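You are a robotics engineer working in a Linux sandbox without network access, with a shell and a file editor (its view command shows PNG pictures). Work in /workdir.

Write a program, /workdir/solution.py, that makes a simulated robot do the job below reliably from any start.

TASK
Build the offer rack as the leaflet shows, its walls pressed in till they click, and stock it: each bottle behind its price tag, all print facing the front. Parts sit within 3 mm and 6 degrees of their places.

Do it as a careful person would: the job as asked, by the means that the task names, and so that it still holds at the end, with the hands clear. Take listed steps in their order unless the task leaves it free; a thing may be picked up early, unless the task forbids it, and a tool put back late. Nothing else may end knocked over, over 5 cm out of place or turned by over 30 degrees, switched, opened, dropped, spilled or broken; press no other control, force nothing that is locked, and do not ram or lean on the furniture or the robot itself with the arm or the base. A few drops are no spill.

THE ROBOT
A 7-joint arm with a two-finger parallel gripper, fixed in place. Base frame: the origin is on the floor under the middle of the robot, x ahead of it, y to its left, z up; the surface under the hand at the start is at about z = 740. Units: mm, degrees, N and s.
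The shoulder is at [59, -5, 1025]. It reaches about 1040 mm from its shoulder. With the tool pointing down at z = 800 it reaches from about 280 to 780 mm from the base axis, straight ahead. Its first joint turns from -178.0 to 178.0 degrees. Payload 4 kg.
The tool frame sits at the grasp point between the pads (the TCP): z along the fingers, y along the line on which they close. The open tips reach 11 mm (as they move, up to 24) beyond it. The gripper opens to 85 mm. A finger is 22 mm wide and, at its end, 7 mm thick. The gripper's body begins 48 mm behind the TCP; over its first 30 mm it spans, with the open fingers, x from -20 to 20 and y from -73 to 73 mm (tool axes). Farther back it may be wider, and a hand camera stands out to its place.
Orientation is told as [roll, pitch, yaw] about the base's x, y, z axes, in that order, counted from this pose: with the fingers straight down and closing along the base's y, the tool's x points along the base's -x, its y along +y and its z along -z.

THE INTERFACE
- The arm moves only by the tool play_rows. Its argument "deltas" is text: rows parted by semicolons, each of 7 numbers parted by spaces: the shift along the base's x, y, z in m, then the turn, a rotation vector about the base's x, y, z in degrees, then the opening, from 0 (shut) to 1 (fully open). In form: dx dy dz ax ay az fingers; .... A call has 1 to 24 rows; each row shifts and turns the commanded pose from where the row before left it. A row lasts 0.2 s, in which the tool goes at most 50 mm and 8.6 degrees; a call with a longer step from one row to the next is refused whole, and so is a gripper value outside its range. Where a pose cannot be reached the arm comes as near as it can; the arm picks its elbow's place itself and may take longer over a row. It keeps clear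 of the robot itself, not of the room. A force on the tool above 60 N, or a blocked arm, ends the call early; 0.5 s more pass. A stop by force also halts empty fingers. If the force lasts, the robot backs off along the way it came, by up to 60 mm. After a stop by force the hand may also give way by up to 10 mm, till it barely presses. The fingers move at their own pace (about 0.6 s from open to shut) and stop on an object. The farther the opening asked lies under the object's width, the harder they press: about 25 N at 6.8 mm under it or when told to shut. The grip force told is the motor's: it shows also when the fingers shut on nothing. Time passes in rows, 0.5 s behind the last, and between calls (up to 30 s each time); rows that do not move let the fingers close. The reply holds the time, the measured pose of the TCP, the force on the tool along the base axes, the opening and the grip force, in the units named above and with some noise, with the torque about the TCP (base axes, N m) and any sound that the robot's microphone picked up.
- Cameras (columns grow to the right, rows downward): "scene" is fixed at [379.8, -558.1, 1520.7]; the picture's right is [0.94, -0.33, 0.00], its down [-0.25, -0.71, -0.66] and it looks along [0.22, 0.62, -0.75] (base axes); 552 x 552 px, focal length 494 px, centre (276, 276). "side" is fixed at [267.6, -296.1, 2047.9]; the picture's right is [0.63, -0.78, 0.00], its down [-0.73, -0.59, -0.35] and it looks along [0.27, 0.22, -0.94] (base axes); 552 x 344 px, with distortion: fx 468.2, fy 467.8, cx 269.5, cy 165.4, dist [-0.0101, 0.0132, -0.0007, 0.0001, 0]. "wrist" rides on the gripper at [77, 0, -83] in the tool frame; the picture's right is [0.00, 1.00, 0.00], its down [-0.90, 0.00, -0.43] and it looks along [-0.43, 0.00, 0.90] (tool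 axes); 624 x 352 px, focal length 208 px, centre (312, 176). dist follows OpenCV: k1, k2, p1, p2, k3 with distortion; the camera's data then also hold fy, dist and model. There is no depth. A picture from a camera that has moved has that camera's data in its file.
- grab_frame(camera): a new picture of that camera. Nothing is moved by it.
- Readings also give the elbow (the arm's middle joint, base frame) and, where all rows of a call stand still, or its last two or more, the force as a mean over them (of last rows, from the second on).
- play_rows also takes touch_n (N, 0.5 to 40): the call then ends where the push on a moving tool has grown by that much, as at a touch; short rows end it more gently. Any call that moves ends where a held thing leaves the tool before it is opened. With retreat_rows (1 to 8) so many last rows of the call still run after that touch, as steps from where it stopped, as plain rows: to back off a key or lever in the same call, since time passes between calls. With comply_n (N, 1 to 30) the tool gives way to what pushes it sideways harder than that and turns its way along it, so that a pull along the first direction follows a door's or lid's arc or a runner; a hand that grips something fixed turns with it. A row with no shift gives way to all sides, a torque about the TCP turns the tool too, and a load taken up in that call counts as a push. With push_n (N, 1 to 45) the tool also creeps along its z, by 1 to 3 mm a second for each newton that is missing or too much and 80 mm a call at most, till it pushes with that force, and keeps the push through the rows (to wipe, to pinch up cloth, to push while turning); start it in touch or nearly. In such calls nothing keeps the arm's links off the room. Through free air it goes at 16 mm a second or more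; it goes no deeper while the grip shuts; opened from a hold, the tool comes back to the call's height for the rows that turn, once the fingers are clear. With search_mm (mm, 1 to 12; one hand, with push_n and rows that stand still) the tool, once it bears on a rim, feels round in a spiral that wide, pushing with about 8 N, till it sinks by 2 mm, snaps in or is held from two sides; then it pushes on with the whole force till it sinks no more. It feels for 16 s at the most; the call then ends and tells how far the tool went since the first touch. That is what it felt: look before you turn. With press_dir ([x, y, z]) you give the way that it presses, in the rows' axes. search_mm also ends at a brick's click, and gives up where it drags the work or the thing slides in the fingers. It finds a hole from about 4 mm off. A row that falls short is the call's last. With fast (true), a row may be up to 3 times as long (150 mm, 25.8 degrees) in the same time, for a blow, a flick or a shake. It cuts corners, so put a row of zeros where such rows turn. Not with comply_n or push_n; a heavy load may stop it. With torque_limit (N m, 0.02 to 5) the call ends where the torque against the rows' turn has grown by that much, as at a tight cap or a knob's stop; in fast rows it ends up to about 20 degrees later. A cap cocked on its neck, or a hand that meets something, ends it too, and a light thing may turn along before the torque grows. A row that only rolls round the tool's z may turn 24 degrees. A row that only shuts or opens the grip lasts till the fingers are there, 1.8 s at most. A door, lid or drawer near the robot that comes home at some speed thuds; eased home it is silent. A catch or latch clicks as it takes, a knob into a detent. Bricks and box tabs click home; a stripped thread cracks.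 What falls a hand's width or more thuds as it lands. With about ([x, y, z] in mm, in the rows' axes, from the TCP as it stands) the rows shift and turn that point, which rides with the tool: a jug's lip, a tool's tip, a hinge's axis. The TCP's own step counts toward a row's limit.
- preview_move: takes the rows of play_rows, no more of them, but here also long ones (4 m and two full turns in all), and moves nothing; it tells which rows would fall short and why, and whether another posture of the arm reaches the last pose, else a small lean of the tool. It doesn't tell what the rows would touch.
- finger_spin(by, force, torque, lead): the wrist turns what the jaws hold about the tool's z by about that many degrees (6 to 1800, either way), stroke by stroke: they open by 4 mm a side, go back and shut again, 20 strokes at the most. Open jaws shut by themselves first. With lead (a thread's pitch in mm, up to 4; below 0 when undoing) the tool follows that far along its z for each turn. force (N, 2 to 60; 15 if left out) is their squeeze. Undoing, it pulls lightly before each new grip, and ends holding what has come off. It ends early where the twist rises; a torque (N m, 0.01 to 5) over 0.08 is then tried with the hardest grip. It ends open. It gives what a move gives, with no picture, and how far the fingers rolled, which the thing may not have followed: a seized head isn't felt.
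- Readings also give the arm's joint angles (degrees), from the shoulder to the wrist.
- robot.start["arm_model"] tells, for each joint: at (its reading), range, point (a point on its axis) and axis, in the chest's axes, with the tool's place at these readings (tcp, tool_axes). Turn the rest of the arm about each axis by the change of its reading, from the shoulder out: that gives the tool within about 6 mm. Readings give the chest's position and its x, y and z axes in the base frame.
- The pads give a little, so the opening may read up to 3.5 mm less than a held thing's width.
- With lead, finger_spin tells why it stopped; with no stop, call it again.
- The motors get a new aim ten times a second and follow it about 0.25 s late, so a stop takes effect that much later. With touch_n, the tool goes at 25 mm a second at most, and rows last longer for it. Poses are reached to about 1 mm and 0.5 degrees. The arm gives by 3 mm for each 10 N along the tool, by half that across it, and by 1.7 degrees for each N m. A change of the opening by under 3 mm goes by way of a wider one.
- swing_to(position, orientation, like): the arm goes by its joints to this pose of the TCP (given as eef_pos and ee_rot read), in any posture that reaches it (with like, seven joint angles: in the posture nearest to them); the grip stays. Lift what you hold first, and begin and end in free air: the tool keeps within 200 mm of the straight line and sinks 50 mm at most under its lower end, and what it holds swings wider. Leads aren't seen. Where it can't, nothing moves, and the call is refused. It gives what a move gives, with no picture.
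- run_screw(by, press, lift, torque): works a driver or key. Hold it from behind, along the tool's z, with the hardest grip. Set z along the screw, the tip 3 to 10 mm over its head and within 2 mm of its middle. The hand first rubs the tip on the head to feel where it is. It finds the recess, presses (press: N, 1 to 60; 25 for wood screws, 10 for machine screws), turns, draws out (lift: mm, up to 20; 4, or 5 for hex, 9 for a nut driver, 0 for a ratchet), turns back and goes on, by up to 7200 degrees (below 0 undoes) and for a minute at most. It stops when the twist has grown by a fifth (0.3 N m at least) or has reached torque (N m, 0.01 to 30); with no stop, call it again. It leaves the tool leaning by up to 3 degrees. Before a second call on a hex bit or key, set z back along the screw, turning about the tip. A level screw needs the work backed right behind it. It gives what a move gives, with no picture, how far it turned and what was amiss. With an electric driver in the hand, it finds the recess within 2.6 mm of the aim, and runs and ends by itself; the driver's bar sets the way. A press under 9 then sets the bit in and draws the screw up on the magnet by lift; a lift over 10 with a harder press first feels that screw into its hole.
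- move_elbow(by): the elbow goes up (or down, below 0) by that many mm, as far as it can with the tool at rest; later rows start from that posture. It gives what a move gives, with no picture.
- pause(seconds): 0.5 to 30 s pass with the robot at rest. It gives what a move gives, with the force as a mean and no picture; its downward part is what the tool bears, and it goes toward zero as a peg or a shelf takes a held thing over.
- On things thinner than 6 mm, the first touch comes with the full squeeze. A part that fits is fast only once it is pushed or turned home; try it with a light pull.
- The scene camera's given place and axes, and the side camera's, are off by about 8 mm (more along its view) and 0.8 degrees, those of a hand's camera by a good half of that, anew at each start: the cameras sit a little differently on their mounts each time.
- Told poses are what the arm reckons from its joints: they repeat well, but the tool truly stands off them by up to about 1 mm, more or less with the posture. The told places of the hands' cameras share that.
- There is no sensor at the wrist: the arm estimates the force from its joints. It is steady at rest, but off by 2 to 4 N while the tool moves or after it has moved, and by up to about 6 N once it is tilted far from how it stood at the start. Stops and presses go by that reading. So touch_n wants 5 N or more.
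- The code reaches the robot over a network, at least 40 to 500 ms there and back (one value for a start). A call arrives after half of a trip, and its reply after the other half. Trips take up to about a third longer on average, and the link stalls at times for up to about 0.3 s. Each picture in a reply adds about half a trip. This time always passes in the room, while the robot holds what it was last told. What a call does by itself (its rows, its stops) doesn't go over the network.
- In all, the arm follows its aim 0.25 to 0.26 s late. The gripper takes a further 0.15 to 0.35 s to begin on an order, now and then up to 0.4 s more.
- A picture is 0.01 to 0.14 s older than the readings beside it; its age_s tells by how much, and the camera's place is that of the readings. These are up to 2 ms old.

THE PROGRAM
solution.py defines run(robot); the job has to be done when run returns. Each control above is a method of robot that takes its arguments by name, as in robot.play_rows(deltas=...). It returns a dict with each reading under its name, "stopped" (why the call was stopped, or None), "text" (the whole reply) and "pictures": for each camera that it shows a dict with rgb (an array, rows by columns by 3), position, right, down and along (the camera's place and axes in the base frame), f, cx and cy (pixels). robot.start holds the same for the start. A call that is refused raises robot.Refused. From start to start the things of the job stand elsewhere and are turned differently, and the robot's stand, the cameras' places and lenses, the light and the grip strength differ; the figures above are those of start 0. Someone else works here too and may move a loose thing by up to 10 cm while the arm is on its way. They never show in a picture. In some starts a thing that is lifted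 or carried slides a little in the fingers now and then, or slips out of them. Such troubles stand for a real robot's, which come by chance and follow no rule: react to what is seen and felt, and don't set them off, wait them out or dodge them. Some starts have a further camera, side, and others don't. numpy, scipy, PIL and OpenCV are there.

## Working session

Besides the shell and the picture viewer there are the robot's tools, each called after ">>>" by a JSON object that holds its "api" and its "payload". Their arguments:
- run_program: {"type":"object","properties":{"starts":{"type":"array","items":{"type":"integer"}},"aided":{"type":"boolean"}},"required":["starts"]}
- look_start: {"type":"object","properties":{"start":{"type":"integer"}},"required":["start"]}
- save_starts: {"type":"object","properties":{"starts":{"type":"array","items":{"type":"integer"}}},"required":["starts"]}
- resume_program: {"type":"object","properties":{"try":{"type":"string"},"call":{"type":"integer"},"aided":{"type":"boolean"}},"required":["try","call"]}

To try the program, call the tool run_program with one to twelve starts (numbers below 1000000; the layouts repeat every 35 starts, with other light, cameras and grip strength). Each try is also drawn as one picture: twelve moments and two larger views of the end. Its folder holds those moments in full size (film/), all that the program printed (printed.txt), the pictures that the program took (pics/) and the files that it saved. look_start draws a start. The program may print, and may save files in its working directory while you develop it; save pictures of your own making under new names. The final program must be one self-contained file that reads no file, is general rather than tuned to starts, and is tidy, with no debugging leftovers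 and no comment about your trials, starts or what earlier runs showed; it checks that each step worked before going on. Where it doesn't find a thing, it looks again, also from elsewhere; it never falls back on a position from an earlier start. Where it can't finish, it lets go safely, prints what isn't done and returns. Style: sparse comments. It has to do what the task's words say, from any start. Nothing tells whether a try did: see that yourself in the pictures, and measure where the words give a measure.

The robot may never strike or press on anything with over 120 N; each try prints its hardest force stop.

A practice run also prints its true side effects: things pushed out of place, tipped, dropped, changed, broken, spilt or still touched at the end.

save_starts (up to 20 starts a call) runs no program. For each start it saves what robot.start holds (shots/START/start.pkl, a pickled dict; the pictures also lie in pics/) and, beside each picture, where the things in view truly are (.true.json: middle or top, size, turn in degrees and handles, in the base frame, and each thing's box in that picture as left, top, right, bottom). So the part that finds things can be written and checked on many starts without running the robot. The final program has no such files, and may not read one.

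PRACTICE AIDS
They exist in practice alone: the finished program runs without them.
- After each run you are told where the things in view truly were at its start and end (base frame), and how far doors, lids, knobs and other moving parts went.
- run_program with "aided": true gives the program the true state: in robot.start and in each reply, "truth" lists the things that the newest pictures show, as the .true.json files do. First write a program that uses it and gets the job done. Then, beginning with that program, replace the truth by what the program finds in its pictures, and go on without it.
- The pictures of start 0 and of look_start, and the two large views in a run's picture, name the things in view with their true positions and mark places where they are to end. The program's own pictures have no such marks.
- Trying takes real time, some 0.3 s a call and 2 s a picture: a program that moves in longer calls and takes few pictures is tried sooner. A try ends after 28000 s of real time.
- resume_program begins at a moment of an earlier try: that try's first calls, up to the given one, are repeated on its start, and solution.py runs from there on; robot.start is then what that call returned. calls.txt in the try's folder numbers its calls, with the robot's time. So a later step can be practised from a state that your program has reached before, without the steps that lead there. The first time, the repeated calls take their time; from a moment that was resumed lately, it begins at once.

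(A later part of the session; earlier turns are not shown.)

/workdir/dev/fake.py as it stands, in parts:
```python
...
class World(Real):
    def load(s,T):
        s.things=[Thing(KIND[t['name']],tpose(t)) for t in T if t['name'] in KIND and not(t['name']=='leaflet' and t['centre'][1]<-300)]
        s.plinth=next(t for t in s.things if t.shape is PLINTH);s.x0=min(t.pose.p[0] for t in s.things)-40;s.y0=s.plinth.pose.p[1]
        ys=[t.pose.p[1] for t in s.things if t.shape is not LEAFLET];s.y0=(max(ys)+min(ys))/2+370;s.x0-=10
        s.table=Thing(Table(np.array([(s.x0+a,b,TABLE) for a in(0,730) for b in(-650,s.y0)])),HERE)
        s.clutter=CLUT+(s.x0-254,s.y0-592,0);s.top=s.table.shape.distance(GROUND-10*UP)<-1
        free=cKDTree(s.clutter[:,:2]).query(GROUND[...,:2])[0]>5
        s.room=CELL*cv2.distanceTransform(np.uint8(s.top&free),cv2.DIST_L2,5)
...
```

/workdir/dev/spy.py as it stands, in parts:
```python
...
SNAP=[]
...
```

```bash
cd /workdir; for f in runs/017_start129 runs/018_start140 runs/019_start148 runs/020_start204 runs/021_start185 runs/021_start196 runs/021_start204 runs/022_start218 runs/022_start226 runs/022_start239 runs/024_start307; do echo "== $f: $(tail -1 $f/printed.txt | cut -c1-110)"; grep -B6 -A1 "resists_pull<insert" $f/log.txt | sed -e 's/q\[[^]]*\]//; s/the commanded pose.*//; s/follow<//; s/<insert<put//' | cut -c1-175; done
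```

```text
== runs/017_start129: offs 0.3/0 1.0/0 1.2/0 2.0/1 1.2/0 0.8/0 walls 0.8 real 1973 cpu 139 pics 183
216 t567.7 approach {'touch_n': 7} [559.0, 351.1, 818.8] [0.1, -15.9, 110.7] F[-1.2, -0.7, 1.6] g4.0/21.0   stopped in row 4: touch; 
217 t575.6 press<perform {'push_n': 14, 'search_mm': 4} [559.2, 349.6, 817.3] [-0.2, -16.8, 110.6] F[-0.5, -1.6, 1.3] g4.0/20.8   stopped in row 5: it sank and bears again, or
218 t577.4 press<perform {'push_n': 14} [559.5, 349.7, 817.0] [-0.2, -16.9, 110.7] F[-4.2, -5.0, 13.9] g4.0/21.4   
219 t579.3 press<perform {'push_n': 20} [559.7, 349.7, 816.8] [-0.2, -17.0, 110.7] F[-6.3, -6.2, 19.5] g4.0/21.1   
220 t581.1 press<perform {'push_n': 26} [559.5, 349.9, 813.2] [-0.3, -17.3, 110.8] F[-9.2, -5.8, 22.3] g4.0/21.1   
221 t583.0 press<perform {'push_n': 2} [559.2, 349.8, 809.3] [-0.2, -16.8, 110.7] F[-0.9, 1.6, 1.5] g4.0/21.3   
222 t584.6 resists_pull {'touch_n': 8} [559.0, 349.8, 812.4] [-0.1, -16.9, 110.7] F[-2.3, 1.7, -2.0] g4.0/21.1   
223 t587.2 put<perform<advance  [559.2, 351.8, 873.7] [0.3, -15.9, 110.4] F[0.1, -2.8, 0.3] g4.0/21.6   
== runs/018_start140: offs 367.2/6 152.9/-4 209.6/13 223.1/13 210.9/-83 245.3/-83 walls 59.1 real 2273 cpu 226 pics 290
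125 t311.8 dab  [506.4, 90.9, 841.7] [0.0, -8.4, -9.5] F[0.2, -1.3, -1.8] g4.1/33.1   
126 t313.7 approach<dab<insert {'touch_n': 7} [506.5, 91.0, 820.7] [0.0, -8.3, -9.4] F[-2.2, 0.1, 1.4] g4.1/33.0   
127 t315.1 approach {'touch_n': 7} [506.5, 91.6, 813.2] [0.0, -8.3, -9.4] F[-0.3, 0.7, 2.7] g4.1/32.3   
128 t316.4 approach {'touch_n': 7} [506.4, 91.6, 813.2] [0.0, -8.3, -9.5] F[0.7, 0.8, 2.0] g4.1/33.0   stopped in row 3: touch; 
129 t333.7 press<perform {'push_n': 14, 'search_mm': 4} [501.1, 92.1, 812.8] [-0.1, -8.7, -9.0] F[2.2, -3.3, 8.2] g4.1/32.5   
130 t335.5 press<perform {'push_n': 2} [501.0, 92.2, 813.0] [-0.1, -8.9, -9.1] F[3.0, -3.0, 1.8] g4.1/33.3   
131 t337.0 resists_pull {'touch_n': 8} [501.2, 92.2, 818.2] [0.0, -8.8, -9.1] F[4.6, -2.2, -2.4] g4.1/32.8   
132 t339.4 put<perform<advance  [502.3, 92.1, 874.3] [0.4, -7.3, -10.0] F[-3.3, 1.9, -1.9] g4.1/32.6   
== runs/019_start148: offs 0.7/0 0.5/0 1.7/0 0.9/0 1.6/1 1.6/1 walls 1.4 real 2112 cpu 176 pics 207
70 t174.3 approach {'touch_n': 7} [452.8, 273.7, 805.8] [0.3, -40.0, -164.2] F[1.5, -1.7, -3.1] g2.8/17.9   
71 t175.8 approach {'touch_n': 7} [454.2, 273.4, 797.9] [0.2, -40.4, -164.2] F[1.6, 1.1, -2.4] g2.8/18.2   stopped in row 5: touch; 
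72 t177.3 press<perform {'push_n': 14} [454.5, 273.5, 797.4] [-0.3, -40.3, -163.9] F[1.1, 0.0, 13.9] g2.8/17.4   
73 t178.9 press<perform {'push_n': 20} [454.9, 273.8, 793.1] [-0.2, -40.2, -164.0] F[3.3, -1.9, 16.3] g2.8/18.2   
74 t180.4 press<perform {'push_n': 26} [455.3, 274.1, 791.7] [-0.2, -40.3, -164.0] F[-0.9, -2.7, 25.7] g2.8/18.5   
75 t182.0 press<perform {'push_n': 2} [454.2, 273.7, 792.0] [-0.2, -40.1, -164.0] F[2.8, -0.4, 1.3] g2.8/18.1   
76 t183.5 resists_pull {'touch_n': 8} [453.5, 273.2, 795.6] [-0.2, -40.0, -164.0] F[1.2, 0.8, -2.4] g2.8/18.5   
77 t185.4 put<perform<advance  [452.6, 273.5, 847.1] [-0.2, -39.9, -164.0] F[2.8, 1.0, -2.6] g2.8/18.3   
== runs/020_start204: offs 0.7/0 1.0/0 0.9/0 0.7/-1 2.8/1 51.5/1 walls 1.1 real 1761 cpu 171 pics 131
103 t258.9 dab<perform  [595.5, 268.6, 838.7] [0.6, -16.3, 162.9] F[0.0, 1.3, -0.2] g4.0/20.0   
104 t260.9 approach<dab {'touch_n': 7} [593.8, 269.8, 821.0] [0.3, -16.1, 162.8] F[-2.6, 0.3, 3.2] g4.0/20.2   
105 t262.1 approach<perform {'touch_n': 7} [594.6, 269.9, 815.1] [0.2, -16.2, 162.9] F[-3.5, 2.2, 4.2] g4.0/20.2   
106 t263.5 approach<perform {'touch_n': 7} [595.2, 269.5, 813.7] [0.2, -16.4, 162.9] F[-1.1, 1.9, 0.5] g4.0/19.9   stopped in row 3: touch; 
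107 t280.9 press<perform<advance {'push_n': 14, 'search_mm': 4} [598.4, 269.7, 809.2] [0.1, -15.7, 164.3] F[-5.3, -5.3, 9.1] g4.0/20.4   
108 t282.7 press<perform<advance {'push_n': 2} [598.4, 269.7, 809.3] [0.1, -15.7, 164.3] F[-2.1, -4.1, 1.5] g4.0/19.9   
109 t284.3 resists_pull<perform {'touch_n': 8} [597.9, 270.0, 812.8] [0.2, -15.6, 164.2] F[-1.9, -2.7, -1.8] g4.0/19.9   
110 t286.7 put<perform<advance  [595.4, 273.9, 876.7] [-0.6, -15.9, 163.0] F[-1.2, 1.5, -1.4] g4.0/20.0   
--
218 t543.9 approach<dab {'touch_n': 7} [585.3, 210.4, 839.3] [-0.2, -7.9, 162.6] F[-0.4, 1.2, 0.0] g4.0/20.4   
219 t545.7 approach<dab {'touch_n': 7} [586.1, 210.4, 820.8] [-0.2, -7.9, 162.6] F[0.4, 1.7, 0.3] g4.0/20.1   
220 t546.9 approach<perform {'touch_n': 7} [586.3, 210.2, 813.6] [-0.3, -8.0, 162.7] F[-1.8, 1.9, 1.4] g4.0/20.2   
221 t548.3 approach<perform {'touch_n': 7} [586.3, 210.1, 811.0] [-0.2, -8.0, 162.6] F[-1.8, 3.0, 1.5] g4.0/19.9   stopped in row 3: touch; 
222 t565.7 press<perform<advance {'push_n': 14, 'search_mm': 4} [581.2, 208.5, 808.9] [-1.1, -7.2, 162.6] F[2.0, -1.6, 6.7] g4.0/20.2   
223 t567.5 press<perform<advance {'push_n': 2} [581.2, 208.8, 809.1] [-1.0, -7.1, 162.7] F[3.8, -1.3, 0.5] g4.0/19.9   
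224 t569.1 resists_pull<perform {'touch_n': 8} [581.4, 208.9, 812.6] [-0.7, -7.0, 162.4] F[5.7, -0.1, -2.6] g4.0/20.1   
225 t571.5 put<perform<advance  [584.6, 212.3, 874.6] [-0.1, -8.8, 162.7] F[0.5, 1.3, -0.9] g4.0/20.7   
--
301 t746.8 approach<dab {'touch_n': 7} [617.6, 319.8, 837.8] [0.0, -7.9, 161.6] F[-0.5, 0.6, 0.6] g4.0/19.9   
302 t748.6 approach<dab {'touch_n': 7} [618.6, 320.8, 818.2] [0.0, -8.0, 161.6] F[0.5, 0.6, -0.4] g4.0/19.9   
303 t749.8 approach<perform {'touch_n': 7} [618.9, 319.4, 812.7] [0.0, -8.1, 161.6] F[-1.1, 1.0, 0.0] g4.0/19.8   
304 t751.3 approach<perform {'touch_n': 7} [619.4, 320.7, 809.8] [0.1, -8.1, 161.6] F[-2.4, 0.5, 0.6] g4.0/20.0   stopped in row 4: touch; 
305 t768.7 press<perform<advance {'push_n': 14, 'search_mm': 4} [615.8, 320.6, 807.0] [-0.4, -7.2, 162.7] F[0.7, 1.8, 7.3] g4.0/20.1   
306 t770.5 press<perform<advance {'push_n': 2} [615.8, 320.6, 807.2] [-0.4, -7.1, 162.7] F[1.8, 2.7, 1.9] g4.0/20.0   
307 t772.1 resists_pull<perform {'touch_n': 8} [615.5, 320.0, 808.7] [-0.6, -7.2, 162.8] F[3.6, 3.2, -3.8] g4.0/20.5   
308 t774.5 put<perform<advance  [617.7, 318.6, 872.3] [0.1, -8.4, 161.8] F[0.2, 1.0, -0.8] g4.0/20.6   
--
356 t886.1 approach<dab {'touch_n': 7} [616.3, 320.4, 838.0] [-0.1, -7.9, 162.3] F[-0.1, 1.9, -0.4] g4.0/20.2   
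357 t887.9 approach<dab {'touch_n': 7} [616.7, 319.2, 818.0] [0.0, -8.0, 162.3] F[0.0, 1.1, -0.1] g4.0/20.5   
358 t889.1 approach<perform {'touch_n': 7} [617.2, 319.0, 812.4] [0.0, -8.1, 162.4] F[-0.7, 0.7, 0.5] g4.0/20.3   
359 t890.5 approach<perform {'touch_n': 7} [617.6, 320.1, 807.7] [0.0, -8.0, 162.4] F[-1.1, 0.7, 0.4] g4.0/19.9   stopped in row 3: touch; 
360 t908.0 press<perform<advance {'push_n': 14, 'search_mm': 4} [613.2, 319.0, 804.9] [-0.5, -6.9, 162.8] F[4.7, -9.7, 7.5] g4.0/20.4   
361 t909.7 press<perform<advance {'push_n': 2} [611.5, 321.4, 805.2] [-0.5, -7.0, 163.0] F[5.3, -5.8, 2.2] g4.0/20.6   
362 t911.3 resists_pull<perform {'touch_n': 8} [608.9, 323.4, 807.3] [-0.4, -6.7, 163.2] F[3.4, -3.7, -2.9] g4.0/20.4   
363 t913.9 put<perform<advance  [613.2, 327.1, 873.7] [-0.7, -8.6, 162.5] F[0.1, 1.2, -0.8] g4.0/20.2   
== runs/021_start185: offs 0.4/0 0.7/0 0.8/0 0.9/0 1.2/-1 1.0/0 walls 0.9 real 1433 cpu 115 pics 89
60 t145.2 approach<dab {'touch_n': 7} [629.1, 132.3, 937.1] [0.3, 8.5, 165.6] F[0.9, -0.5, -0.4] g2.7/21.5   
61 t147.0 approach<dab {'touch_n': 7} [630.0, 132.2, 926.8] [0.0, 8.2, 165.6] F[0.9, 0.6, -1.2] g2.7/21.0   stopped in row 5: touch; 
62 t148.8 press<perform<advance {'push_n': 14} [631.1, 132.0, 925.6] [-0.1, 8.6, 165.6] F[1.2, 0.0, 11.8] g2.7/21.1   
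63 t150.5 press<perform<advance {'push_n': 20} [631.4, 132.3, 925.5] [-0.2, 9.0, 165.6] F[-1.2, 0.4, 20.1] g2.7/21.2   
64 t152.3 press<perform<advance {'push_n': 26} [631.8, 132.8, 925.4] [-0.2, 9.2, 165.6] F[-3.2, -0.2, 24.8] g2.7/21.1   
65 t154.0 press<perform<advance {'push_n': 2} [630.9, 132.1, 925.9] [0.0, 9.0, 165.6] F[2.8, 1.0, 2.3] g2.7/20.8   
66 t155.6 resists_pull<perform {'touch_n': 8} [629.6, 132.2, 929.4] [0.0, 8.3, 165.6] F[0.4, 0.5, -1.0] g2.7/21.5   
67 t157.6 put<perform<advance  [626.8, 132.7, 976.4] [-0.1, 7.3, 165.5] F[1.4, 0.3, -1.6] g2.7/20.6   
== runs/021_start196: offs 1.7/0 1.5/0 1.4/-2 1.5/-1 1.5/0 0.6/-1 walls 1.0 real 1513 cpu 149 pics 101
134 t322.9 dab<perform  [438.2, 232.6, 844.2] [0.1, -8.0, 77.3] F[0.8, 0.7, -2.5] g3.9/24.8   
135 t323.7 approach<dab {'touch_n': 7} [438.5, 233.5, 841.9] [0.0, -8.1, 77.1] F[-0.7, -1.7, 0.7] g3.9/24.0   
136 t325.3 approach<dab {'touch_n': 7} [439.3, 233.5, 823.4] [-0.1, -8.2, 77.0] F[-0.6, -1.9, 1.8] g3.9/24.1   
137 t326.6 approach<perform {'touch_n': 7} [438.8, 233.4, 818.1] [-0.1, -8.3, 77.0] F[1.4, -0.5, 3.8] g3.9/23.9   stopped in row 3: touch; 
138 t343.8 press<perform<advance {'push_n': 14, 'search_mm': 4} [436.8, 231.7, 816.0] [-0.1, -9.1, 77.8] F[-2.5, -2.7, 10.4] g3.9/24.0   
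139 t345.4 press<perform<advance {'push_n': 2} [436.9, 231.7, 816.1] [-0.1, -9.1, 77.8] F[-0.2, -0.2, 2.3] g3.9/23.7   
140 t346.7 resists_pull<perform {'touch_n': 8} [436.9, 231.5, 820.8] [-0.2, -9.1, 77.7] F[0.2, 0.9, -2.2] g3.9/24.2   
141 t348.7 put<perform<advance  [438.7, 231.8, 874.0] [0.3, -7.9, 77.2] F[-0.1, -2.1, -3.3] g3.9/24.2   
== runs/021_start204: offs 0.8/-1 0.2/0 0.8/-1 1.1/-2 0.7/-1 1.7/0 walls 0.9 real 2514 cpu 213 pics 158
79 t167.5 approach<dab {'touch_n': 7} [538.2, 291.1, 930.0] [0.0, 24.1, 73.1] F[-1.8, 2.1, 0.7] g2.8/18.9   stopped in row 6: touch; 
80 t168.9 dab<perform  [539.4, 291.4, 941.3] [0.0, 24.1, 73.1] F[-2.0, 0.7, -0.9] g2.8/19.3   
81 t169.9 approach<dab {'touch_n': 7} [541.8, 293.0, 939.5] [0.2, 24.1, 73.2] F[-2.7, 1.5, -0.4] g2.8/18.9   
82 t171.7 approach<dab {'touch_n': 7} [541.7, 293.7, 930.3] [0.2, 24.2, 73.1] F[-2.1, 0.2, 0.6] g3.2/19.1   stopped in row 5: touch; 
83 t189.1 press<perform<advance {'push_n': 14, 'search_mm': 4} [541.0, 292.1, 930.3] [-0.1, 23.8, 73.5] F[-1.9, 3.2, 7.0] g3.2/19.0   
84 t190.9 press<perform<advance {'push_n': 2} [541.3, 290.9, 930.4] [0.1, 23.5, 73.5] F[-2.6, 3.5, 0.4] g3.2/18.9   
85 t192.6 resists_pull<perform {'touch_n': 8} [540.9, 289.8, 936.6] [0.1, 23.6, 73.6] F[-3.5, 2.0, -1.6] g3.2/19.7   
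86 t194.6 put<perform<advance  [539.8, 290.5, 977.8] [-0.1, 24.6, 73.0] F[-0.8, 0.9, -2.5] g2.8/18.1   
--
186 t446.0 go<carry_to<perform<advance  [595.6, 269.2, 862.8] [-0.1, -15.9, 163.0] F[0.6, 1.6, 0.2] g4.0/20.5   
187 t448.8 approach<perform {'touch_n': 7} [595.4, 270.1, 830.1] [-0.2, -15.6, 163.1] F[-2.1, 1.4, 4.7] g4.0/20.2   
188 t450.4 approach<perform {'touch_n': 7} [595.0, 270.5, 816.6] [-0.2, -15.7, 163.2] F[-3.0, 2.3, 4.8] g4.0/20.2   
189 t451.8 approach<perform {'touch_n': 7} [596.0, 269.9, 814.1] [-0.1, -15.9, 163.1] F[-1.4, 1.9, 1.3] g4.0/20.0   stopped in row 3: touch; 
190 t469.2 press<perform<advance {'push_n': 14, 'search_mm': 4} [598.2, 267.2, 809.1] [-1.8, -16.3, 163.1] F[-2.1, -1.3, 8.1] g4.0/19.9   
191 t471.0 press<perform<advance {'push_n': 2} [598.1, 267.4, 809.3] [-1.7, -16.4, 163.2] F[2.2, -0.5, 0.9] g4.0/19.9   
192 t472.6 resists_pull<perform {'touch_n': 8} [597.0, 268.1, 814.9] [-1.5, -16.4, 163.2] F[-0.5, 0.0, -1.0] g4.0/20.2   
193 t475.0 put<perform<advance  [594.7, 270.1, 876.7] [-0.2, -16.2, 163.3] F[-0.5, 0.7, -0.1] g4.0/20.1   
--
239 t588.3 approach<dab {'touch_n': 7} [593.7, 269.6, 835.5] [0.0, -15.8, 163.0] F[-0.5, 1.1, -0.8] g4.0/20.2   
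240 t590.1 approach<dab {'touch_n': 7} [594.8, 270.0, 819.1] [-0.1, -15.5, 163.0] F[-2.3, 1.2, 3.2] g4.0/19.7   
241 t591.1 approach<perform {'touch_n': 7} [594.5, 269.9, 817.3] [-0.1, -15.4, 163.1] F[-0.1, 1.6, 3.4] g4.0/20.4   
242 t592.6 approach<perform {'touch_n': 7} [594.6, 270.0, 813.7] [0.0, -15.8, 163.0] F[-0.9, 1.4, 0.3] g4.0/19.4   stopped in row 4: touch; 
243 t610.0 press<perform<advance {'push_n': 14, 'search_mm': 4} [593.1, 270.0, 812.4] [0.4, -16.3, 162.0] F[6.1, -4.7, 7.3] g4.0/20.7   
244 t611.8 press<perform<advance {'push_n': 2} [592.8, 269.9, 812.8] [0.4, -15.9, 161.8] F[8.1, -3.6, 1.5] g4.0/19.8   
245 t613.4 resists_pull<perform {'touch_n': 8} [592.0, 270.8, 814.0] [0.7, -15.7, 161.6] F[5.1, -2.5, -3.1] g4.0/20.6   
246 t615.8 put<perform<advance  [592.6, 272.7, 873.0] [-0.3, -16.2, 162.9] F[3.0, 1.6, -2.1] g4.0/19.9   
--
296 t755.3 approach<perform {'touch_n': 7} [593.2, 269.4, 813.4] [-0.3, -15.7, 163.3] F[1.2, 1.0, 0.8] g4.0/20.1   stopped in row 3: touch; 
297 t764.0 press<perform<advance {'push_n': 14, 'search_mm': 4} [590.5, 267.2, 812.5] [-3.3, -16.0, 163.6] F[-0.1, 1.1, 0.6] g4.0/19.7   stopped in row 5: it sank and bears ag
298 t765.8 press<perform<advance {'push_n': 14} [590.6, 267.5, 812.3] [-3.4, -16.0, 163.7] F[-4.3, -0.6, 14.0] g4.0/20.7   
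299 t767.6 press<perform<advance {'push_n': 20} [590.9, 267.7, 812.1] [-3.4, -16.0, 163.8] F[-6.1, -1.9, 18.9] g4.0/19.9   
300 t769.4 press<perform<advance {'push_n': 26} [592.2, 267.4, 806.2] [-3.5, -15.8, 163.9] F[-4.2, -2.0, 20.3] g4.0/20.7   
301 t771.2 press<perform<advance {'push_n': 2} [591.9, 266.7, 806.2] [-3.4, -15.8, 163.5] F[2.9, 1.6, 1.8] g4.0/20.0   
302 t772.8 resists_pull<perform {'touch_n': 8} [591.4, 266.5, 810.0] [-3.4, -15.6, 163.4] F[3.3, 0.3, -2.5] g4.0/20.5   
303 t775.4 put<perform<advance  [592.6, 269.6, 875.0] [-0.1, -16.1, 163.2] F[0.5, 1.9, -0.1] g4.0/20.2   
== runs/022_start218: offs 0.8/0 0.7/0 0.5/1 2.0/0 1.8/0 1.5/0 walls 1.2 real 1130 cpu 119 pics 104
81 t169.0 approach<dab {'touch_n': 7} [429.1, 380.3, 928.1] [-0.3, -16.0, -163.9] F[-0.2, 1.1, -0.9] g2.9/23.7   stopped in row 6: touch; 
82 t186.3 press<perform<advance {'push_n': 14, 'search_mm': 4} [430.0, 378.1, 926.1] [-0.7, -15.1, -163.6] F[0.3, 3.2, 6.7] g2.9/23.8   
83 t187.9 press<perform<advance {'push_n': 14} [429.6, 378.3, 926.0] [-0.8, -15.1, -163.5] F[-0.9, 2.6, 13.4] g2.9/23.9   
84 t189.5 press<perform<advance {'push_n': 20} [428.9, 378.5, 925.7] [-0.8, -15.3, -163.5] F[-3.2, 1.4, 18.8] g2.9/24.0   
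85 t191.1 press<perform<advance {'push_n': 26} [428.9, 379.1, 925.6] [-0.7, -15.4, -163.5] F[-4.2, 0.2, 26.3] g3.1/23.2   
86 t192.7 press<perform<advance {'push_n': 2} [429.2, 377.0, 926.0] [-0.8, -15.5, -163.6] F[-0.2, 4.7, 0.2] g3.1/24.0   
87 t194.2 resists_pull<perform {'touch_n': 8} [428.0, 376.6, 931.2] [-0.7, -15.9, -163.1] F[-0.7, 3.8, -2.8] g3.1/23.9   
88 t196.0 put<perform<advance  [426.8, 379.1, 978.2] [0.9, -16.7, -163.7] F[0.4, -0.3, 0.3] g2.9/23.5   
== runs/022_start226: offs 1.4/0 0.5/0 1.8/2 0.8/0 1.1/2 0.9/1 walls 1.2 real 1097 cpu 106 pics 119
159 t357.9 approach<perform {'touch_n': 7} [742.6, 287.4, 844.3] [0.0, -8.0, -10.6] F[-1.8, -0.6, -0.1] g3.9/24.6   
160 t359.8 approach<perform {'touch_n': 7} [742.7, 287.8, 826.4] [0.0, -8.0, -10.6] F[-0.4, 0.4, 0.6] g3.9/24.8   
161 t361.2 approach<perform {'touch_n': 7} [742.3, 287.2, 813.1] [-0.2, -8.2, -10.7] F[1.0, -0.4, 0.5] g3.9/25.1   
162 t362.4 approach<perform {'touch_n': 7} [742.4, 287.2, 811.5] [-0.2, -8.4, -10.7] F[2.2, 0.4, 1.1] g3.9/24.5   stopped in row 3: touch; 
163 t379.7 press<perform<advance {'push_n': 14, 'search_mm': 4} [742.8, 287.9, 810.5] [-1.2, -8.1, -10.3] F[-9.7, -7.0, 9.6] g3.9/25.2   
164 t381.3 press<perform<advance {'push_n': 2} [742.9, 288.0, 810.8] [-1.2, -7.8, -10.2] F[-5.0, -5.0, 1.3] g3.9/24.5   
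165 t382.8 resists_pull<perform {'touch_n': 8} [742.4, 288.2, 811.7] [-1.2, -7.8, -10.2] F[-2.0, -3.4, -3.4] g3.9/25.3   
166 t385.2 put<perform<advance  [742.5, 293.3, 877.0] [1.3, -8.1, -11.0] F[-2.6, -0.4, 0.1] g3.9/24.8   
== runs/022_start239: offs 0.7/0 0.8/0 0.8/0 0.5/-1 1.1/0 1.0/0 walls 1.0 real 1292 cpu 146 pics 115
241 t587.3 approach<dab {'touch_n': 7} [584.5, 211.8, 839.9] [0.1, -7.7, 163.2] F[1.7, -1.5, 0.1] g4.0/31.0   
242 t589.1 approach<dab {'touch_n': 7} [583.9, 210.9, 822.3] [0.0, -7.7, 163.1] F[6.3, -1.5, 0.7] g4.0/30.6   
243 t590.2 approach<perform {'touch_n': 7} [584.5, 211.8, 813.3] [0.1, -7.8, 163.1] F[4.5, -0.7, 1.6] g4.0/30.7   
244 t591.6 approach<perform {'touch_n': 7} [584.5, 211.8, 812.3] [0.1, -7.8, 163.1] F[3.1, -1.6, -0.6] g4.0/31.1   stopped in row 3: touch; 
245 t609.0 press<perform<advance {'push_n': 14, 'search_mm': 4} [584.4, 211.5, 812.1] [2.1, -10.8, 162.6] F[-13.1, -2.4, 12.5] g4.0/31.0   
246 t610.7 press<perform<advance {'push_n': 2} [586.3, 211.2, 813.9] [2.0, -10.5, 162.6] F[-8.1, -1.6, 2.2] g4.0/30.7   
247 t612.2 resists_pull<perform {'touch_n': 8} [587.6, 211.1, 818.8] [1.8, -10.8, 162.8] F[-3.5, 2.1, -3.0] g4.0/31.0   
248 t614.4 put<perform<advance  [592.5, 208.2, 876.9] [-0.2, -7.0, 162.9] F[0.5, -0.6, -2.2] g4.0/30.6   
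== runs/024_start307: offs 0.2/0 0.3/0 0.7/0 1.0/0 1.3/1 0.6/1 walls 1.2 real 1029 cpu 120 pics 92
106 t278.1 approach<perform {'touch_n': 7} [392.0, 173.5, 807.4] [0.1, -8.1, 60.4] F[-1.8, -3.5, -0.6] g4.0/17.8   stopped in row 4: touch; 
107 t286.1 press<perform<advance {'push_n': 14, 'search_mm': 4} [391.1, 170.7, 802.0] [0.0, -10.8, 60.3] F[-1.3, 0.2, -0.1] g4.0/17.6   stopped in row 5: it sank and bears aga
108 t287.8 press<perform<advance {'push_n': 14} [391.2, 170.7, 801.7] [0.0, -11.1, 60.3] F[-3.7, -1.6, 14.8] g4.0/18.4   
109 t289.5 press<perform<advance {'push_n': 20} [391.6, 170.9, 800.5] [0.0, -11.2, 60.4] F[-4.9, -1.7, 18.7] g4.0/18.5   
110 t291.2 press<perform<advance {'push_n': 26} [391.7, 171.6, 793.3] [0.0, -11.4, 60.4] F[-4.2, 0.5, 18.7] g4.0/18.1   
111 t292.9 press<perform<advance {'push_n': 2} [391.4, 171.1, 793.3] [0.1, -11.1, 60.3] F[-0.7, 1.4, 2.3] g4.0/18.3   
112 t294.4 resists_pull<perform {'touch_n': 8} [391.4, 171.4, 798.0] [-0.1, -10.9, 60.4] F[0.2, 1.0, -2.9] g4.0/18.3   
113 t297.1 put<perform<advance  [392.4, 172.1, 874.2] [0.0, -7.7, 60.2] F[-0.9, -1.5, -1.0] g4.0/18.7   
```

```bash
cd /workdir; python3 - <<'E'
import pickle
REC=pickle.load(open('runs/029_start315/rec2.pkl','rb'))
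for k in (240,245,246,249,251):
    r=REC[k][1]; print(k, r.get('text','')[:900],'\n')
for k,(n,r) in enumerate(REC):
    if n=='grab_frame' and 238<k<330:
        T=r['truth']
        print(k,[(t['name'],t['centre'],t['yaw'],t['tilt']) for t in T if t['name'] in('rack plinth',) or ('div' in t['name'] and t['centre'][2]>775)])
E
```

```text
240 taken 

245 t: 641.4
eef_pos: [497.2, 34.0, 808.6]
ee_rot: [-0.1, -8.2, -9.8]
force: [3.1, -1.3, -1.4]
wrist_torque: [-0.22, 0.4, -0.11]
finger_gap: 3.9
grasp_force: 17.5
joint angles: [-32.0, 49.7, -60.1, 113.4, 66.2, 50.3, 105.4]
elbow: [325.2, -176.1, 1301.2]
joints allow a turn about the tool's z of: [360.0, -70.0]
chest position: [0.1, -0.1, 1024.7]
chest axes: [[1.0, 0.0, 0.0], [0.0, 1.0, 0.0], [0.0, 0.0, 1.0]]
stopped in row 4: the force on the tool changed by as much as was asked; the commanded pose now lies on the row's line, as far along as the tool got 

246 t: 658.8
eef_pos: [493.4, 32.9, 803.1]
ee_rot: [0.3, -9.7, -9.8]
force: [7.8, -0.3, 5.4]
mean force: [2.92, 0.35, 5.89]
wrist_torque: [-0.35, 0.15, -0.04]
finger_gap: 3.9
grasp_force: 16.9
joint angles: [-31.6, 48.4, -57.8, 116.0, 68.6, 46.4, 102.9]
elbow: [321.0, -169.9, 1308.0]
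joints allow a turn about the tool's z of: [360.0, -80.0]
the tool went since the first touch: [-4.1, -1.3, -3.7]
chest position: [0.1, -0.1, 1024.7]
chest axes: [[1.0, 0.0, 0.0], [0.0, 1.0, 0.0], [0.0, 0.0, 1.0]] 

249 t: 663.9
eef_pos: [493.2, 33.2, 797.3]
ee_rot: [0.2, -9.7, -9.6]
force: [3.4, -1.3, 20.2]
mean force: [3.25, -1.32, 20.83]
wrist_torque: [-0.29, 0.28, 0.13]
finger_gap: 3.9
grasp_force: 17.3
joint angles: [-31.0, 48.9, -57.0, 116.2, 69.6, 45.9, 102.1]
elbow: [325.0, -168.8, 1305.1]
joints allow a turn about the tool's z of: [360.0, -80.0]
chest position: [-0.2, -0.2, 1024.7]
chest axes: [[1.0, 0.0, 0.0004], [0.0, 1.0, 0.0001], [-0.0004, -0.0001, 1.0]] 

251 t: 667.1
eef_pos: [492.1, 33.5, 797.7]
ee_rot: [0.5, -9.2, -9.7]
force: [1.8, 0.6, -1.8]
wrist_torque: [-0.19, 0.46, -0.1]
finger_gap: 3.9
grasp_force: 16.8
joint angles: [-31.4, 49.0, -57.2, 115.9, 68.7, 45.9, 103.0]
elbow: [323.9, -170.0, 1305.0]
joints allow a turn about the tool's z of: [360.0, -80.0]
chest position: [0.1, -0.1, 1024.7]
chest axes: [[1.0, 0.0, 0.0], [0.0, 1.0, 0.0], [0.0, 0.0, 1.0]]
stopped in row 4: the force on the tool changed by as much as was asked; the commanded pose now lies on the row's line, as far along as the tool got 

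240 [('rack plinth', [504.0, 32.0, 751.0], -100.0, 0), ('grey divider', [490.0, 36.0, 840.0], 80.0, 1)]
258 [('rack plinth', [500.0, 32.0, 751.0], -100.0, 0), ('grey divider', [507.0, 31.0, 786.0], 80.0, 7)]
260 [('rack plinth', [500.0, 32.0, 751.0], -100.0, 0), ('grey divider', [507.0, 31.0, 786.0], 80.0, 7)]
264 [('rack plinth', [500.0, 32.0, 751.0], -100.0, 0), ('grey divider', [507.0, 31.0, 786.0], 80.0, 7)]
277 [('rack plinth', [500.0, 32.0, 751.0], -100.0, 0), ('grey divider', [507.0, 31.0, 786.0], 80.0, 7)]
279 [('rack plinth', [500.0, 32.0, 751.0], -100.0, 0), ('grey divider', [507.0, 31.0, 786.0], 80.0, 7)]
281 [('rack plinth', [500.0, 32.0, 751.0], -100.0, 0), ('grey divider', [507.0, 31.0, 786.0], 80.0, 7)]
283 [('rack plinth', [500.0, 32.0, 751.0], -100.0, 0), ('grey divider', [507.0, 31.0, 786.0], 80.0, 7)]
285 [('rack plinth', [500.0, 32.0, 751.0], -100.0, 0), ('grey divider', [507.0, 31.0, 786.0], 80.0, 7)]
287 [('rack plinth', [500.0, 32.0, 751.0], -100.0, 0), ('grey divider', [507.0, 31.0, 786.0], 80.0, 7)]
289 [('rack plinth', [500.0, 32.0, 751.0], -100.0, 0), ('grey divider', [507.0, 31.0, 786.0], 80.0, 7)]
291 [('rack plinth', [500.0, 32.0, 751.0], -100.0, 0), ('grey divider', [507.0, 31.0, 786.0], 80.0, 7)]
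294 [('rack plinth', [500.0, 32.0, 751.0], -100.0, 0), ('grey divider', [507.0, 31.0, 786.0], 80.0, 7)]
304 [('rack plinth', [500.0, 32.0, 751.0], -100.0, 0), ('grey divider', [507.0, 31.0, 786.0], 80.0, 7), ('grey divider', [495.0, 94.0, 842.0], -100.0, 0)]
316 [('rack plinth', [500.0, 32.0, 751.0], -100.0, 0), ('grey divider', [507.0, 31.0, 786.0], 80.0, 7), ('grey divider', [517.0, 89.0, 780.0], -100.0, 0)]
320 [('rack plinth', [500.0, 32.0, 751.0], -100.0, 0), ('grey divider', [507.0, 31.0, 786.0], 80.0, 7), ('grey divider', [517.0, 89.0, 780.0], -100.0, 0)]
324 [('rack plinth', [500.0, 32.0, 751.0], -100.0, 0), ('grey divider', [507.0, 31.0, 786.0], 80.0, 7), ('grey divider', [517.0, 89.0, 780.0], -100.0, 0)]
```

```bash
cd /workdir; cat > dev/ins.py <<'E'
import glob,re,collections
C=collections.defaultdict(collections.Counter)
for f in sorted(glob.glob('runs/02[2-9]_*/log.txt')+glob.glob('runs/03*/log.txt')):
    name=None;seq=[]
    def flush():
        if seq:
            key='+'.join(k for k in('dab','search','press','pull') if k in seq)+(' SNAP' if 'snap' in seq else ' none')
            C[name][key]+=1
    for l in open(f):
        if l.startswith('# took'): flush();seq=[];name=l[7:].split(' lean')[0]
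        elif '<insert' in l or '<dab' in l:
            seq.append('x')
            if 'dab' in l: seq.append('dab')
            if 'search_mm' in l: seq.append('search')
            elif 'push_n' in l: seq.append('press')
            if 'resists' in l: seq.append('pull')
            if ' snap ' in l: seq.append('snap')
    flush()
for k,v in C.items(): print(k,dict(v))
E
python3 dev/ins.py; grep -h "resists_pull<insert" runs/*/log.txt | grep -c stopped;  grep "resists_pull<insert" runs/*/log.txt | grep stopped | cut -c1-200
```

```text
header board {'dab SNAP': 8, 'dab+search+press+pull none': 1, ' SNAP': 21, 'dab+search SNAP': 1}
front fence {' SNAP': 15, 'search SNAP': 13, 'search+press SNAP': 1}
divider {' SNAP': 41, 'search SNAP': 34, 'dab+search SNAP': 2, 'search+press+pull none': 3, 'press SNAP': 5, 'dab+search+press+pull none': 1, 'dab SNAP': 1, 'dab none': 2}
iron price tag {' none': 13, 'search none': 12}
lutein price tag {' none': 17, 'search none': 7}
1
runs/029_start315/log.txt:251 t667.1 follow<resists_pull<insert<put {'touch_n': 8} [492.1, 33.5, 797.7] [0.5, -9.2, -9.7] F[1.8, 0.6, -1.8] g3.9/16.8 q[-31, 49, -57, 116, 69, 46, 103]  stopped in row 
```

```bash
cd /workdir; for s in 318 342; do echo == $s; cat runs/029_start$s/printed.txt | uniq -c | cut -c1-150; grep -n -E "^#" runs/029_start$s/log.txt | grep -v "^[0-9]*:#   " | grep -v -E "confirm [0-9]|ACCEPT" | cut -c1-150 | tail -42; done
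```

```text
== 318
      1 the front fence slipped out of the fingers
      1 the divider did not go into its place
      2 the divider slipped out of the fingers
      4 no divider was found
      1 Not in place: divider, iron price tag, lutein price tag, iron bottle, iron bottle, lutein bottle, lutein bottle
      1 offs 264.3/-98 193.1/-75 180.5/-49 129.5/-49 276.8/-77 225.7/-77 walls 59.3 real 1349 cpu 231 pics 107
13:# found 6 missing [] 
36:# found 10 missing [] 
56:# examined 2 header board at [734, 361, 834] e[0.5, -0.2, -0.0] yaw 0.3 tilt 0/0
68:# took header board lean 8 cost 3.6 gap 32 foot False tipped True
92:# examined 2 front fence at [635, 491, 762] e[1.1, -1.4, 0.0] yaw 0.3 tilt 0/0
105:# took front fence lean 0 cost 2.9 gap 24 foot False tipped True
109:# DROP front fence row 6 of 12 over [6, 7, 8, 9] seated 1
111:# MISHAP in advance the front fence slipped out of the fingers
127:# found 6 missing [] 
147:# examined 2 front fence at [616, 207, 784] e[0.4, -0.3, 0.0] yaw 0.4 tilt 0/0
159:# took front fence lean 0 cost 0.0 gap 22 foot False tipped False
178:# examined 2 divider at [517, 448, 768] e[0.6, -1.3, -0.0] yaw 0.3 tilt 0/0
190:# took divider lean 16 cost 0.0 gap 22 foot False tipped False
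195:# DROP divider row 2 of 8 over [0, 1, 2, 3, 4] seated 2
219:# MISHAP in advance the divider did not go into its place
236:# found 6 missing ['divider'] 
260:# found 12 missing ['divider'] 
277:# examined 2 divider at [510, 540, 768] e[0.5, -0.4, 0.0] yaw 0.1 tilt 0/0
287:# took divider lean 16 cost 0.0 gap 22 foot False tipped False
311:# examined 2 divider at [527, 385, 768] e[1.0, -0.4, -0.0] yaw -0.8 tilt 0/0
323:# took divider lean 8 cost 3.6 gap 30 foot False tipped True
327:# DROP divider row 16 of 22 over [11, 12, 13, 14, 16, 17] seated 3
329:# MISHAP in advance the divider slipped out of the fingers
344:# found 6 missing ['divider'] 
367:# found 12 missing ['divider'] 
385:# examined 3 divider at [509, 245, 794] e[0.4, -0.4, 0.9] yaw 0.1 tilt 27/26 askew
398:# took divider lean 32 cost 2.2 gap 22 foot False tipped False
417:# examined 2 divider at [417, 273, 768] e[1.0, -0.3, 0.0] yaw 0.3 tilt 0/0
427:# took divider lean 8 cost 0.0 gap 22 foot False tipped False
440:# MISHAP in advance no divider was found
456:# found 6 missing ['divider'] 
478:# found 12 missing ['divider'] 
488:# MISHAP in advance no divider was found
502:# found 6 missing ['divider'] 
524:# found 12 missing ['divider'] 
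534:# MISHAP in advance no divider was found
548:# found 6 missing ['divider'] 
570:# found 12 missing ['divider'] 
580:# MISHAP in advance no divider was found
== 342
      1 the divider slipped out of the fingers
      1 the iron price tag slipped out of the fingers
      1 the iron bottle slipped out of the fingers
      4 no iron bottle was found
      1 Not in place: iron bottle, lutein bottle, lutein bottle
      1 offs 0.2/0 0.7/0 1.6/1 54.9/1 206.2/-133 189.8/-133 walls 1.0 real 1695 cpu 232 pics 131
242:# found 6 missing [] 
262:# examined 3 divider at [470, 131, 768] e[0.5, 0.0, 0.0] yaw 0.4 tilt 0/0
273:# took divider lean 8 cost 4.0 gap 25 foot False tipped True
298:# examined 2 iron price tag at [411, -60, 758] e[2.3, 0.5, 0.0] yaw -0.3 tilt 0/0
310:# took iron price tag lean 16 cost 1.8 gap 22 foot False tipped False
312:# DROP iron price tag row 15 of 24 over [16, 17, 18, 20, 21, 22, 23] seated 5
314:# MISHAP in advance the iron price tag slipped out of the fingers
330:# found 6 missing [] 
350:# examined 3 iron price tag at [448, 35, 745] e[1.5, -0.3, 0.3] yaw -0.3 tilt 98/100 askew
358:# examined 2 lutein bottle at [557, 25, 782] e[0.9, -0.2, 0.5] yaw 0.7 tilt 0/0
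369:# took iron price tag lean 90 cost 6.5 gap 24 foot True tipped False
389:# examined 2 iron price tag at [545, 28, 843] e[0.5, 0.7, 0.0] yaw -0.6 tilt 0/0
399:# took iron price tag lean 8 cost 0.0 gap 22 foot False tipped False
422:# examined 2 iron price tag at [337, 133, 770] e[1.1, 0.2, 0.0] yaw 1.3 tilt 0/0
431:# examined 2 lutein price tag at [315, -19, 758] e[0.9, 0.3, 0.0] yaw -1.2 tilt 0/0
443:# took lutein price tag lean 8 cost 4.9 gap 22 foot False tipped False
463:# examined 2 lutein price tag at [388, 104, 770] e[1.3, -0.1, -0.0] yaw -0.3 tilt 0/0
472:# examined 2 iron bottle at [573, -57, 782] e[1.1, -0.5, 0.5] yaw 0.3 tilt 0/0
484:# took iron bottle lean 30 cost 0.5 gap 60 foot False tipped False
490:# DROP iron bottle row 21 of 27 over [4, 5, 6, 7, 8, 9, 10, 11, 12, 13, 14, 15, 16, 17, 18, 19, 20, 21, 22, 23] seated 7
492:# MISHAP in advance the iron bottle slipped out of the fingers
507:# found 6 missing ['iron bottle'] 
526:# found 12 missing ['iron bottle'] 
539:# examined 2 iron bottle at [392, 21, 782] e[1.2, 0.5, 0.5] yaw -0.6 tilt 0/0
549:# took iron bottle lean 10 cost 0.3 gap 60 foot False tipped False
566:# examined 2 iron bottle at [549, 96, 782] e[1.2, -0.3, 0.5] yaw -0.7 tilt 0/0
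576:# took iron bottle lean 30 cost 0.0 gap 60 foot False tipped False
601:# examined 2 iron bottle at [389, 224, 804] e[0.9, 0.2, -0.5] yaw -0.7 tilt 0/0
613:# took iron bottle lean 30 cost 0.6 gap 60 foot False tipped False
626:# examined 2 iron bottle at [388, 224, 804] e[0.9, -0.4, -0.5] yaw -0.5 tilt 0/0
628:# MISHAP in advance no iron bottle was found
642:# label unread 6
643:# found 6 missing ['iron bottle'] 
661:# found 12 missing ['iron bottle'] 
667:# MISHAP in advance no iron bottle was found
681:# found 6 missing ['iron bottle'] 
699:# found 12 missing ['iron bottle'] 
705:# MISHAP in advance no iron bottle was found
719:# label unread 6
720:# found 6 missing ['iron bottle'] 
737:# found 12 missing ['iron bottle'] 
743:# MISHAP in advance no iron bottle was found
```

```bash
cd /workdir; sed -n '190,236p' runs/029_start318/log.txt | sed -e 's/q\[[^]]*\]//; s/the commanded pose.*//; s/follow<//' | cut -c1-190; python3 - <<'E'
import pickle
REC=pickle.load(open('runs/029_start318/rec2.pkl','rb'))
for k,(n,r) in enumerate(REC):
    if n=='grab_frame' and 120<k<180:
        T=r['truth']
        print(k,[(t['name'],t['centre'],t['yaw'],t['tilt']) for t in T if t['name'] in('rack plinth',) or ('div' in t['name'])])
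E
```

```text
# took divider lean 16 cost 0.0 gap 22 foot False tipped False
126 t344.1 withdraw<perform<advance  [512.8, 448.9, 830.6] [0.2, -15.8, -16.9] F[-0.3, -1.0, 0.0] g4.2/31.1   
127 t351.2 travel<travel<carry_to  [617.1, 466.4, 840.9] [12.6, 7.9, -138.6] F[-0.1, 1.0, -0.4] g4.2/31.1   
128 t357.6 travel<travel<carry_to  [638.7, 389.2, 942.0] [-3.2, 4.4, 134.3] F[-0.9, 1.1, 0.7] g4.2/31.6   
129 t363.1 travel<travel<carry_to  [668.0, 264.3, 862.6] [-0.1, -15.1, 98.3] F[-1.7, 0.6, -1.3] g4.2/30.8   
# DROP divider row 2 of 8 over [0, 1, 2, 3, 4] seated 2
130 t366.9 travel<travel<carry_to  [569.6, 232.2, 862.3] [0.1, -15.9, 96.1] F[-0.2, 0.5, 0.9] g4.2/30.8   
131 t368.2 go<rise<travel  [569.6, 232.2, 938.5] [0.1, -15.9, 96.2] F[-0.9, 0.2, 0.2] g4.2/30.9   
132 t370.2 swing<travel<travel<carry_to  [570.2, 232.9, 938.6] [-0.1, -16.0, 96.3] F[-2.6, -1.7, -1.8] g4.2/31.6   
133 t371.4 go<travel<travel  [570.3, 232.8, 863.1] [-0.2, -16.0, 96.3] F[-1.5, 1.5, -0.1] g4.2/31.2   
134 PIC
# confirm 1 plinth at [568, 251, 751] e[0.9, -1.0, 0.0] yaw 0.5 tilt 0/0
135 t372.5 go<carry_to  [568.0, 249.7, 863.4] [0.0, -15.1, 96.3] F[-0.9, -7.2, 1.6] g4.2/31.0   
136 t373.3 go<carry_to  [568.6, 253.9, 863.3] [-0.2, -15.9, 96.6] F[-0.2, -5.2, 0.7] g4.2/30.8   
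137 t374.5 approach<insert<put {'touch_n': 7} [569.1, 254.1, 863.2] [-0.3, -16.1, 96.7] F[-0.5, -0.1, -1.9] g4.2/31.0   stopped in row 3: touch; 
138 t375.5 dab<insert<put  [568.0, 254.9, 869.9] [0.1, -15.7, 96.5] F[-0.6, -2.2, -2.5] g4.2/31.1   
139 t377.1 approach<dab<insert {'touch_n': 7} [568.3, 255.2, 863.6] [0.3, -15.7, 96.5] F[-0.5, -1.5, -0.1] g4.2/31.3   stopped in row 5: touch; 
140 t378.1 dab<insert<put  [567.2, 254.6, 868.9] [0.0, -15.9, 96.5] F[-0.5, -3.4, -1.4] g4.2/30.9   
141 t379.8 approach<dab<insert {'touch_n': 7} [567.2, 254.8, 863.1] [-0.2, -16.0, 96.7] F[-0.8, -1.7, -0.2] g4.2/30.8   stopped in row 5: touch; 
142 t380.8 dab<insert<put  [567.1, 255.0, 869.3] [0.1, -16.0, 95.9] F[0.4, -0.8, -3.0] g4.2/31.7   
143 t382.2 approach<dab<insert {'touch_n': 7} [567.6, 255.3, 865.7] [0.1, -16.1, 96.0] F[-0.8, -1.1, -1.0] g4.2/30.8   stopped in row 4: touch; 
144 t383.2 dab<insert<put  [567.1, 255.4, 869.6] [0.1, -16.1, 96.5] F[-0.9, -0.3, -1.1] g4.2/30.8   
145 t384.9 approach<dab<insert {'touch_n': 7} [567.0, 254.4, 861.7] [0.1, -15.8, 96.5] F[-1.3, -1.4, -0.8] g4.2/30.8   stopped in row 5: touch; 
146 t386.1 dab<insert<put  [566.8, 255.6, 869.3] [-0.1, -16.1, 96.5] F[0.6, -1.5, -2.3] g4.2/30.5   
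147 t387.5 approach<dab<insert {'touch_n': 7} [567.7, 256.3, 866.0] [-0.1, -16.3, 96.6] F[-1.8, -2.9, -1.6] g4.2/30.7   stopped in row 4: touch; 
148 t388.5 dab<insert<put  [567.4, 255.8, 870.1] [-0.2, -16.3, 96.6] F[-0.9, 1.8, -1.9] g4.2/31.0   
149 t390.4 approach<dab<insert {'touch_n': 7} [567.5, 252.2, 858.3] [-0.2, -15.9, 96.5] F[-0.9, -3.0, 0.2] g4.2/31.2   stopped in row 6: touch; 
150 t391.6 approach<insert<put {'touch_n': 7} [567.3, 252.7, 858.6] [-0.3, -15.7, 96.5] F[-1.2, -2.2, 0.7] g4.2/30.7   stopped in row 3: touch; 
151 t392.8 put<perform  [566.2, 255.9, 876.4] [0.1, -16.4, 96.4] F[-1.5, -0.3, -2.6] g4.2/31.0   
# MISHAP in advance the divider did not go into its place
152 t399.3 travel<travel<stand  [546.1, 243.8, 849.8] [-14.2, 7.0, -146.3] F[4.3, 1.5, 8.2] g8.0/34.8   
153 t400.3 withdraw<recover  [541.6, 242.0, 867.9] [-13.6, 5.9, -145.7] F[-0.7, 0.3, -2.3] g4.2/30.9   
154 t401.3 go<rise<travel  [541.8, 241.6, 906.5] [-13.6, 5.9, -145.7] F[-0.6, 0.5, -2.2] g4.2/31.1   
155 t409.2 swing<travel<travel<views_from<survey  [430.7, 131.8, 1060.4] [0.0, 0.1, -11.0] F[-0.9, 0.1, -1.2] g4.2/31.3   
156 t410.8 grip<views_from<survey<recover  [430.7, 131.8, 1060.4] [0.0, 0.1, -11.0] F[-2.0, -0.1, -0.5] g85.1/0.0  thud, thud 
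157 PIC
158 t413.3 swing<travel<travel<views_from<survey  [301.4, 334.8, 1060.3] [-0.2, 0.0, 20.2] F[0.2, 0.3, -1.8] g85.1/0.0   
159 PIC
160 t417.3 swing<travel<travel<views_from<survey  [436.8, -109.2, 1060.1] [0.2, 0.0, -41.9] F[-1.4, 0.3, -2.4] g85.1/0.1   
161 PIC
162 t426.2 swing<travel<travel<views_from<survey  [685.7, -71.7, 1070.1] [0.2, 12.0, 174.2] F[-1.3, 0.5, -0.3] g85.1/0.1   
163 PIC
164 t428.5 swing<travel<travel<views_from<survey  [656.0, 213.3, 1069.7] [0.1, 11.9, -162.1] F[-1.9, 0.7, 1.1] g85.1/0.1   
165 PIC
166 t431.4 swing<travel<travel<views_from<survey  [513.2, 461.1, 1070.8] [-0.1, 11.9, -137.9] F[0.3, 0.5, -0.7] g85.1/0.0   
167 PIC
# found 6 missing ['divider'] 
134 [('rack plinth', [567.0, 252.0, 751.0], 6.0, 0), ('grey divider', [526.0, 385.0, 768.0], -72.0, 0), ('grey divider', [568.0, 248.0, 805.0], 6.0, 30), ('grey divider', [509.0, 540.0, 768.0], -57.0, 0)]
157 [('rack plinth', [567.0, 252.0, 751.0], 6.0, 0), ('grey divider', [526.0, 385.0, 768.0], -72.0, 0), ('grey divider', [318.0, 145.0, 13.0], 67.0, 103), ('grey divider', [509.0, 540.0, 768.0], -57.0, 0)]
159 [('rack plinth', [567.0, 252.0, 751.0], 6.0, 0), ('grey divider', [526.0, 385.0, 768.0], -72.0, 0), ('grey divider', [322.0, 148.0, 4.0], 38.0, 95), ('grey divider', [509.0, 540.0, 768.0], -57.0, 0)]
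161 [('rack plinth', [567.0, 252.0, 751.0], 6.0, 0), ('grey divider', [526.0, 385.0, 768.0], -72.0, 0), ('grey divider', [322.0, 148.0, 4.0], 38.0, 95), ('grey divider', [509.0, 540.0, 768.0], -57.0, 0)]
163 [('rack plinth', [567.0, 252.0, 751.0], 6.0, 0), ('grey divider', [526.0, 385.0, 768.0], -72.0, 0), ('grey divider', [322.0, 148.0, 4.0], 38.0, 95), ('grey divider', [509.0, 540.0, 768.0], -57.0, 0)]
165 [('rack plinth', [567.0, 252.0, 751.0], 6.0, 0), ('grey divider', [526.0, 385.0, 768.0], -72.0, 0), ('grey divider', [322.0, 148.0, 4.0], 38.0, 95), ('grey divider', [509.0, 540.0, 768.0], -57.0, 0)]
167 [('rack plinth', [567.0, 252.0, 751.0], 6.0, 0), ('grey divider', [526.0, 385.0, 768.0], -72.0, 0), ('grey divider', [322.0, 148.0, 4.0], 38.0, 95), ('grey divider', [509.0, 540.0, 768.0], -57.0, 0)]
169 [('rack plinth', [567.0, 252.0, 751.0], 6.0, 0), ('grey divider', [526.0, 385.0, 768.0], -72.0, 0), ('grey divider', [322.0, 148.0, 4.0], 38.0, 95), ('grey divider', [509.0, 540.0, 768.0], -57.0, 0)]
171 [('rack plinth', [567.0, 252.0, 751.0], 6.0, 0), ('grey divider', [526.0, 385.0, 768.0], -72.0, 0), ('grey divider', [322.0, 148.0, 4.0], 38.0, 95), ('grey divider', [509.0, 540.0, 768.0], -57.0, 0)]
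173 [('rack plinth', [567.0, 252.0, 751.0], 6.0, 0), ('grey divider', [526.0, 385.0, 768.0], -72.0, 0), ('grey divider', [322.0, 148.0, 4.0], 38.0, 95), ('grey divider', [509.0, 540.0, 768.0], -57.0, 0)]
175 [('rack plinth', [567.0, 252.0, 751.0], 6.0, 0), ('grey divider', [526.0, 385.0, 768.0], -72.0, 0), ('grey divider', [322.0, 148.0, 4.0], 38.0, 95), ('grey divider', [509.0, 540.0, 768.0], -57.0, 0)]
177 [('rack plinth', [567.0, 252.0, 751.0], 6.0, 0), ('grey divider', [526.0, 385.0, 768.0], -72.0, 0), ('grey divider', [322.0, 148.0, 4.0], 38.0, 95), ('grey divider', [509.0, 540.0, 768.0], -57.0, 0)]
179 [('rack plinth', [567.0, 252.0, 751.0], 6.0, 0), ('grey divider', [526.0, 385.0, 768.0], -72.0, 0), ('grey divider', [322.0, 148.0, 4.0], 38.0, 95), ('grey divider', [509.0, 540.0, 768.0], -57.0, 0)]
```

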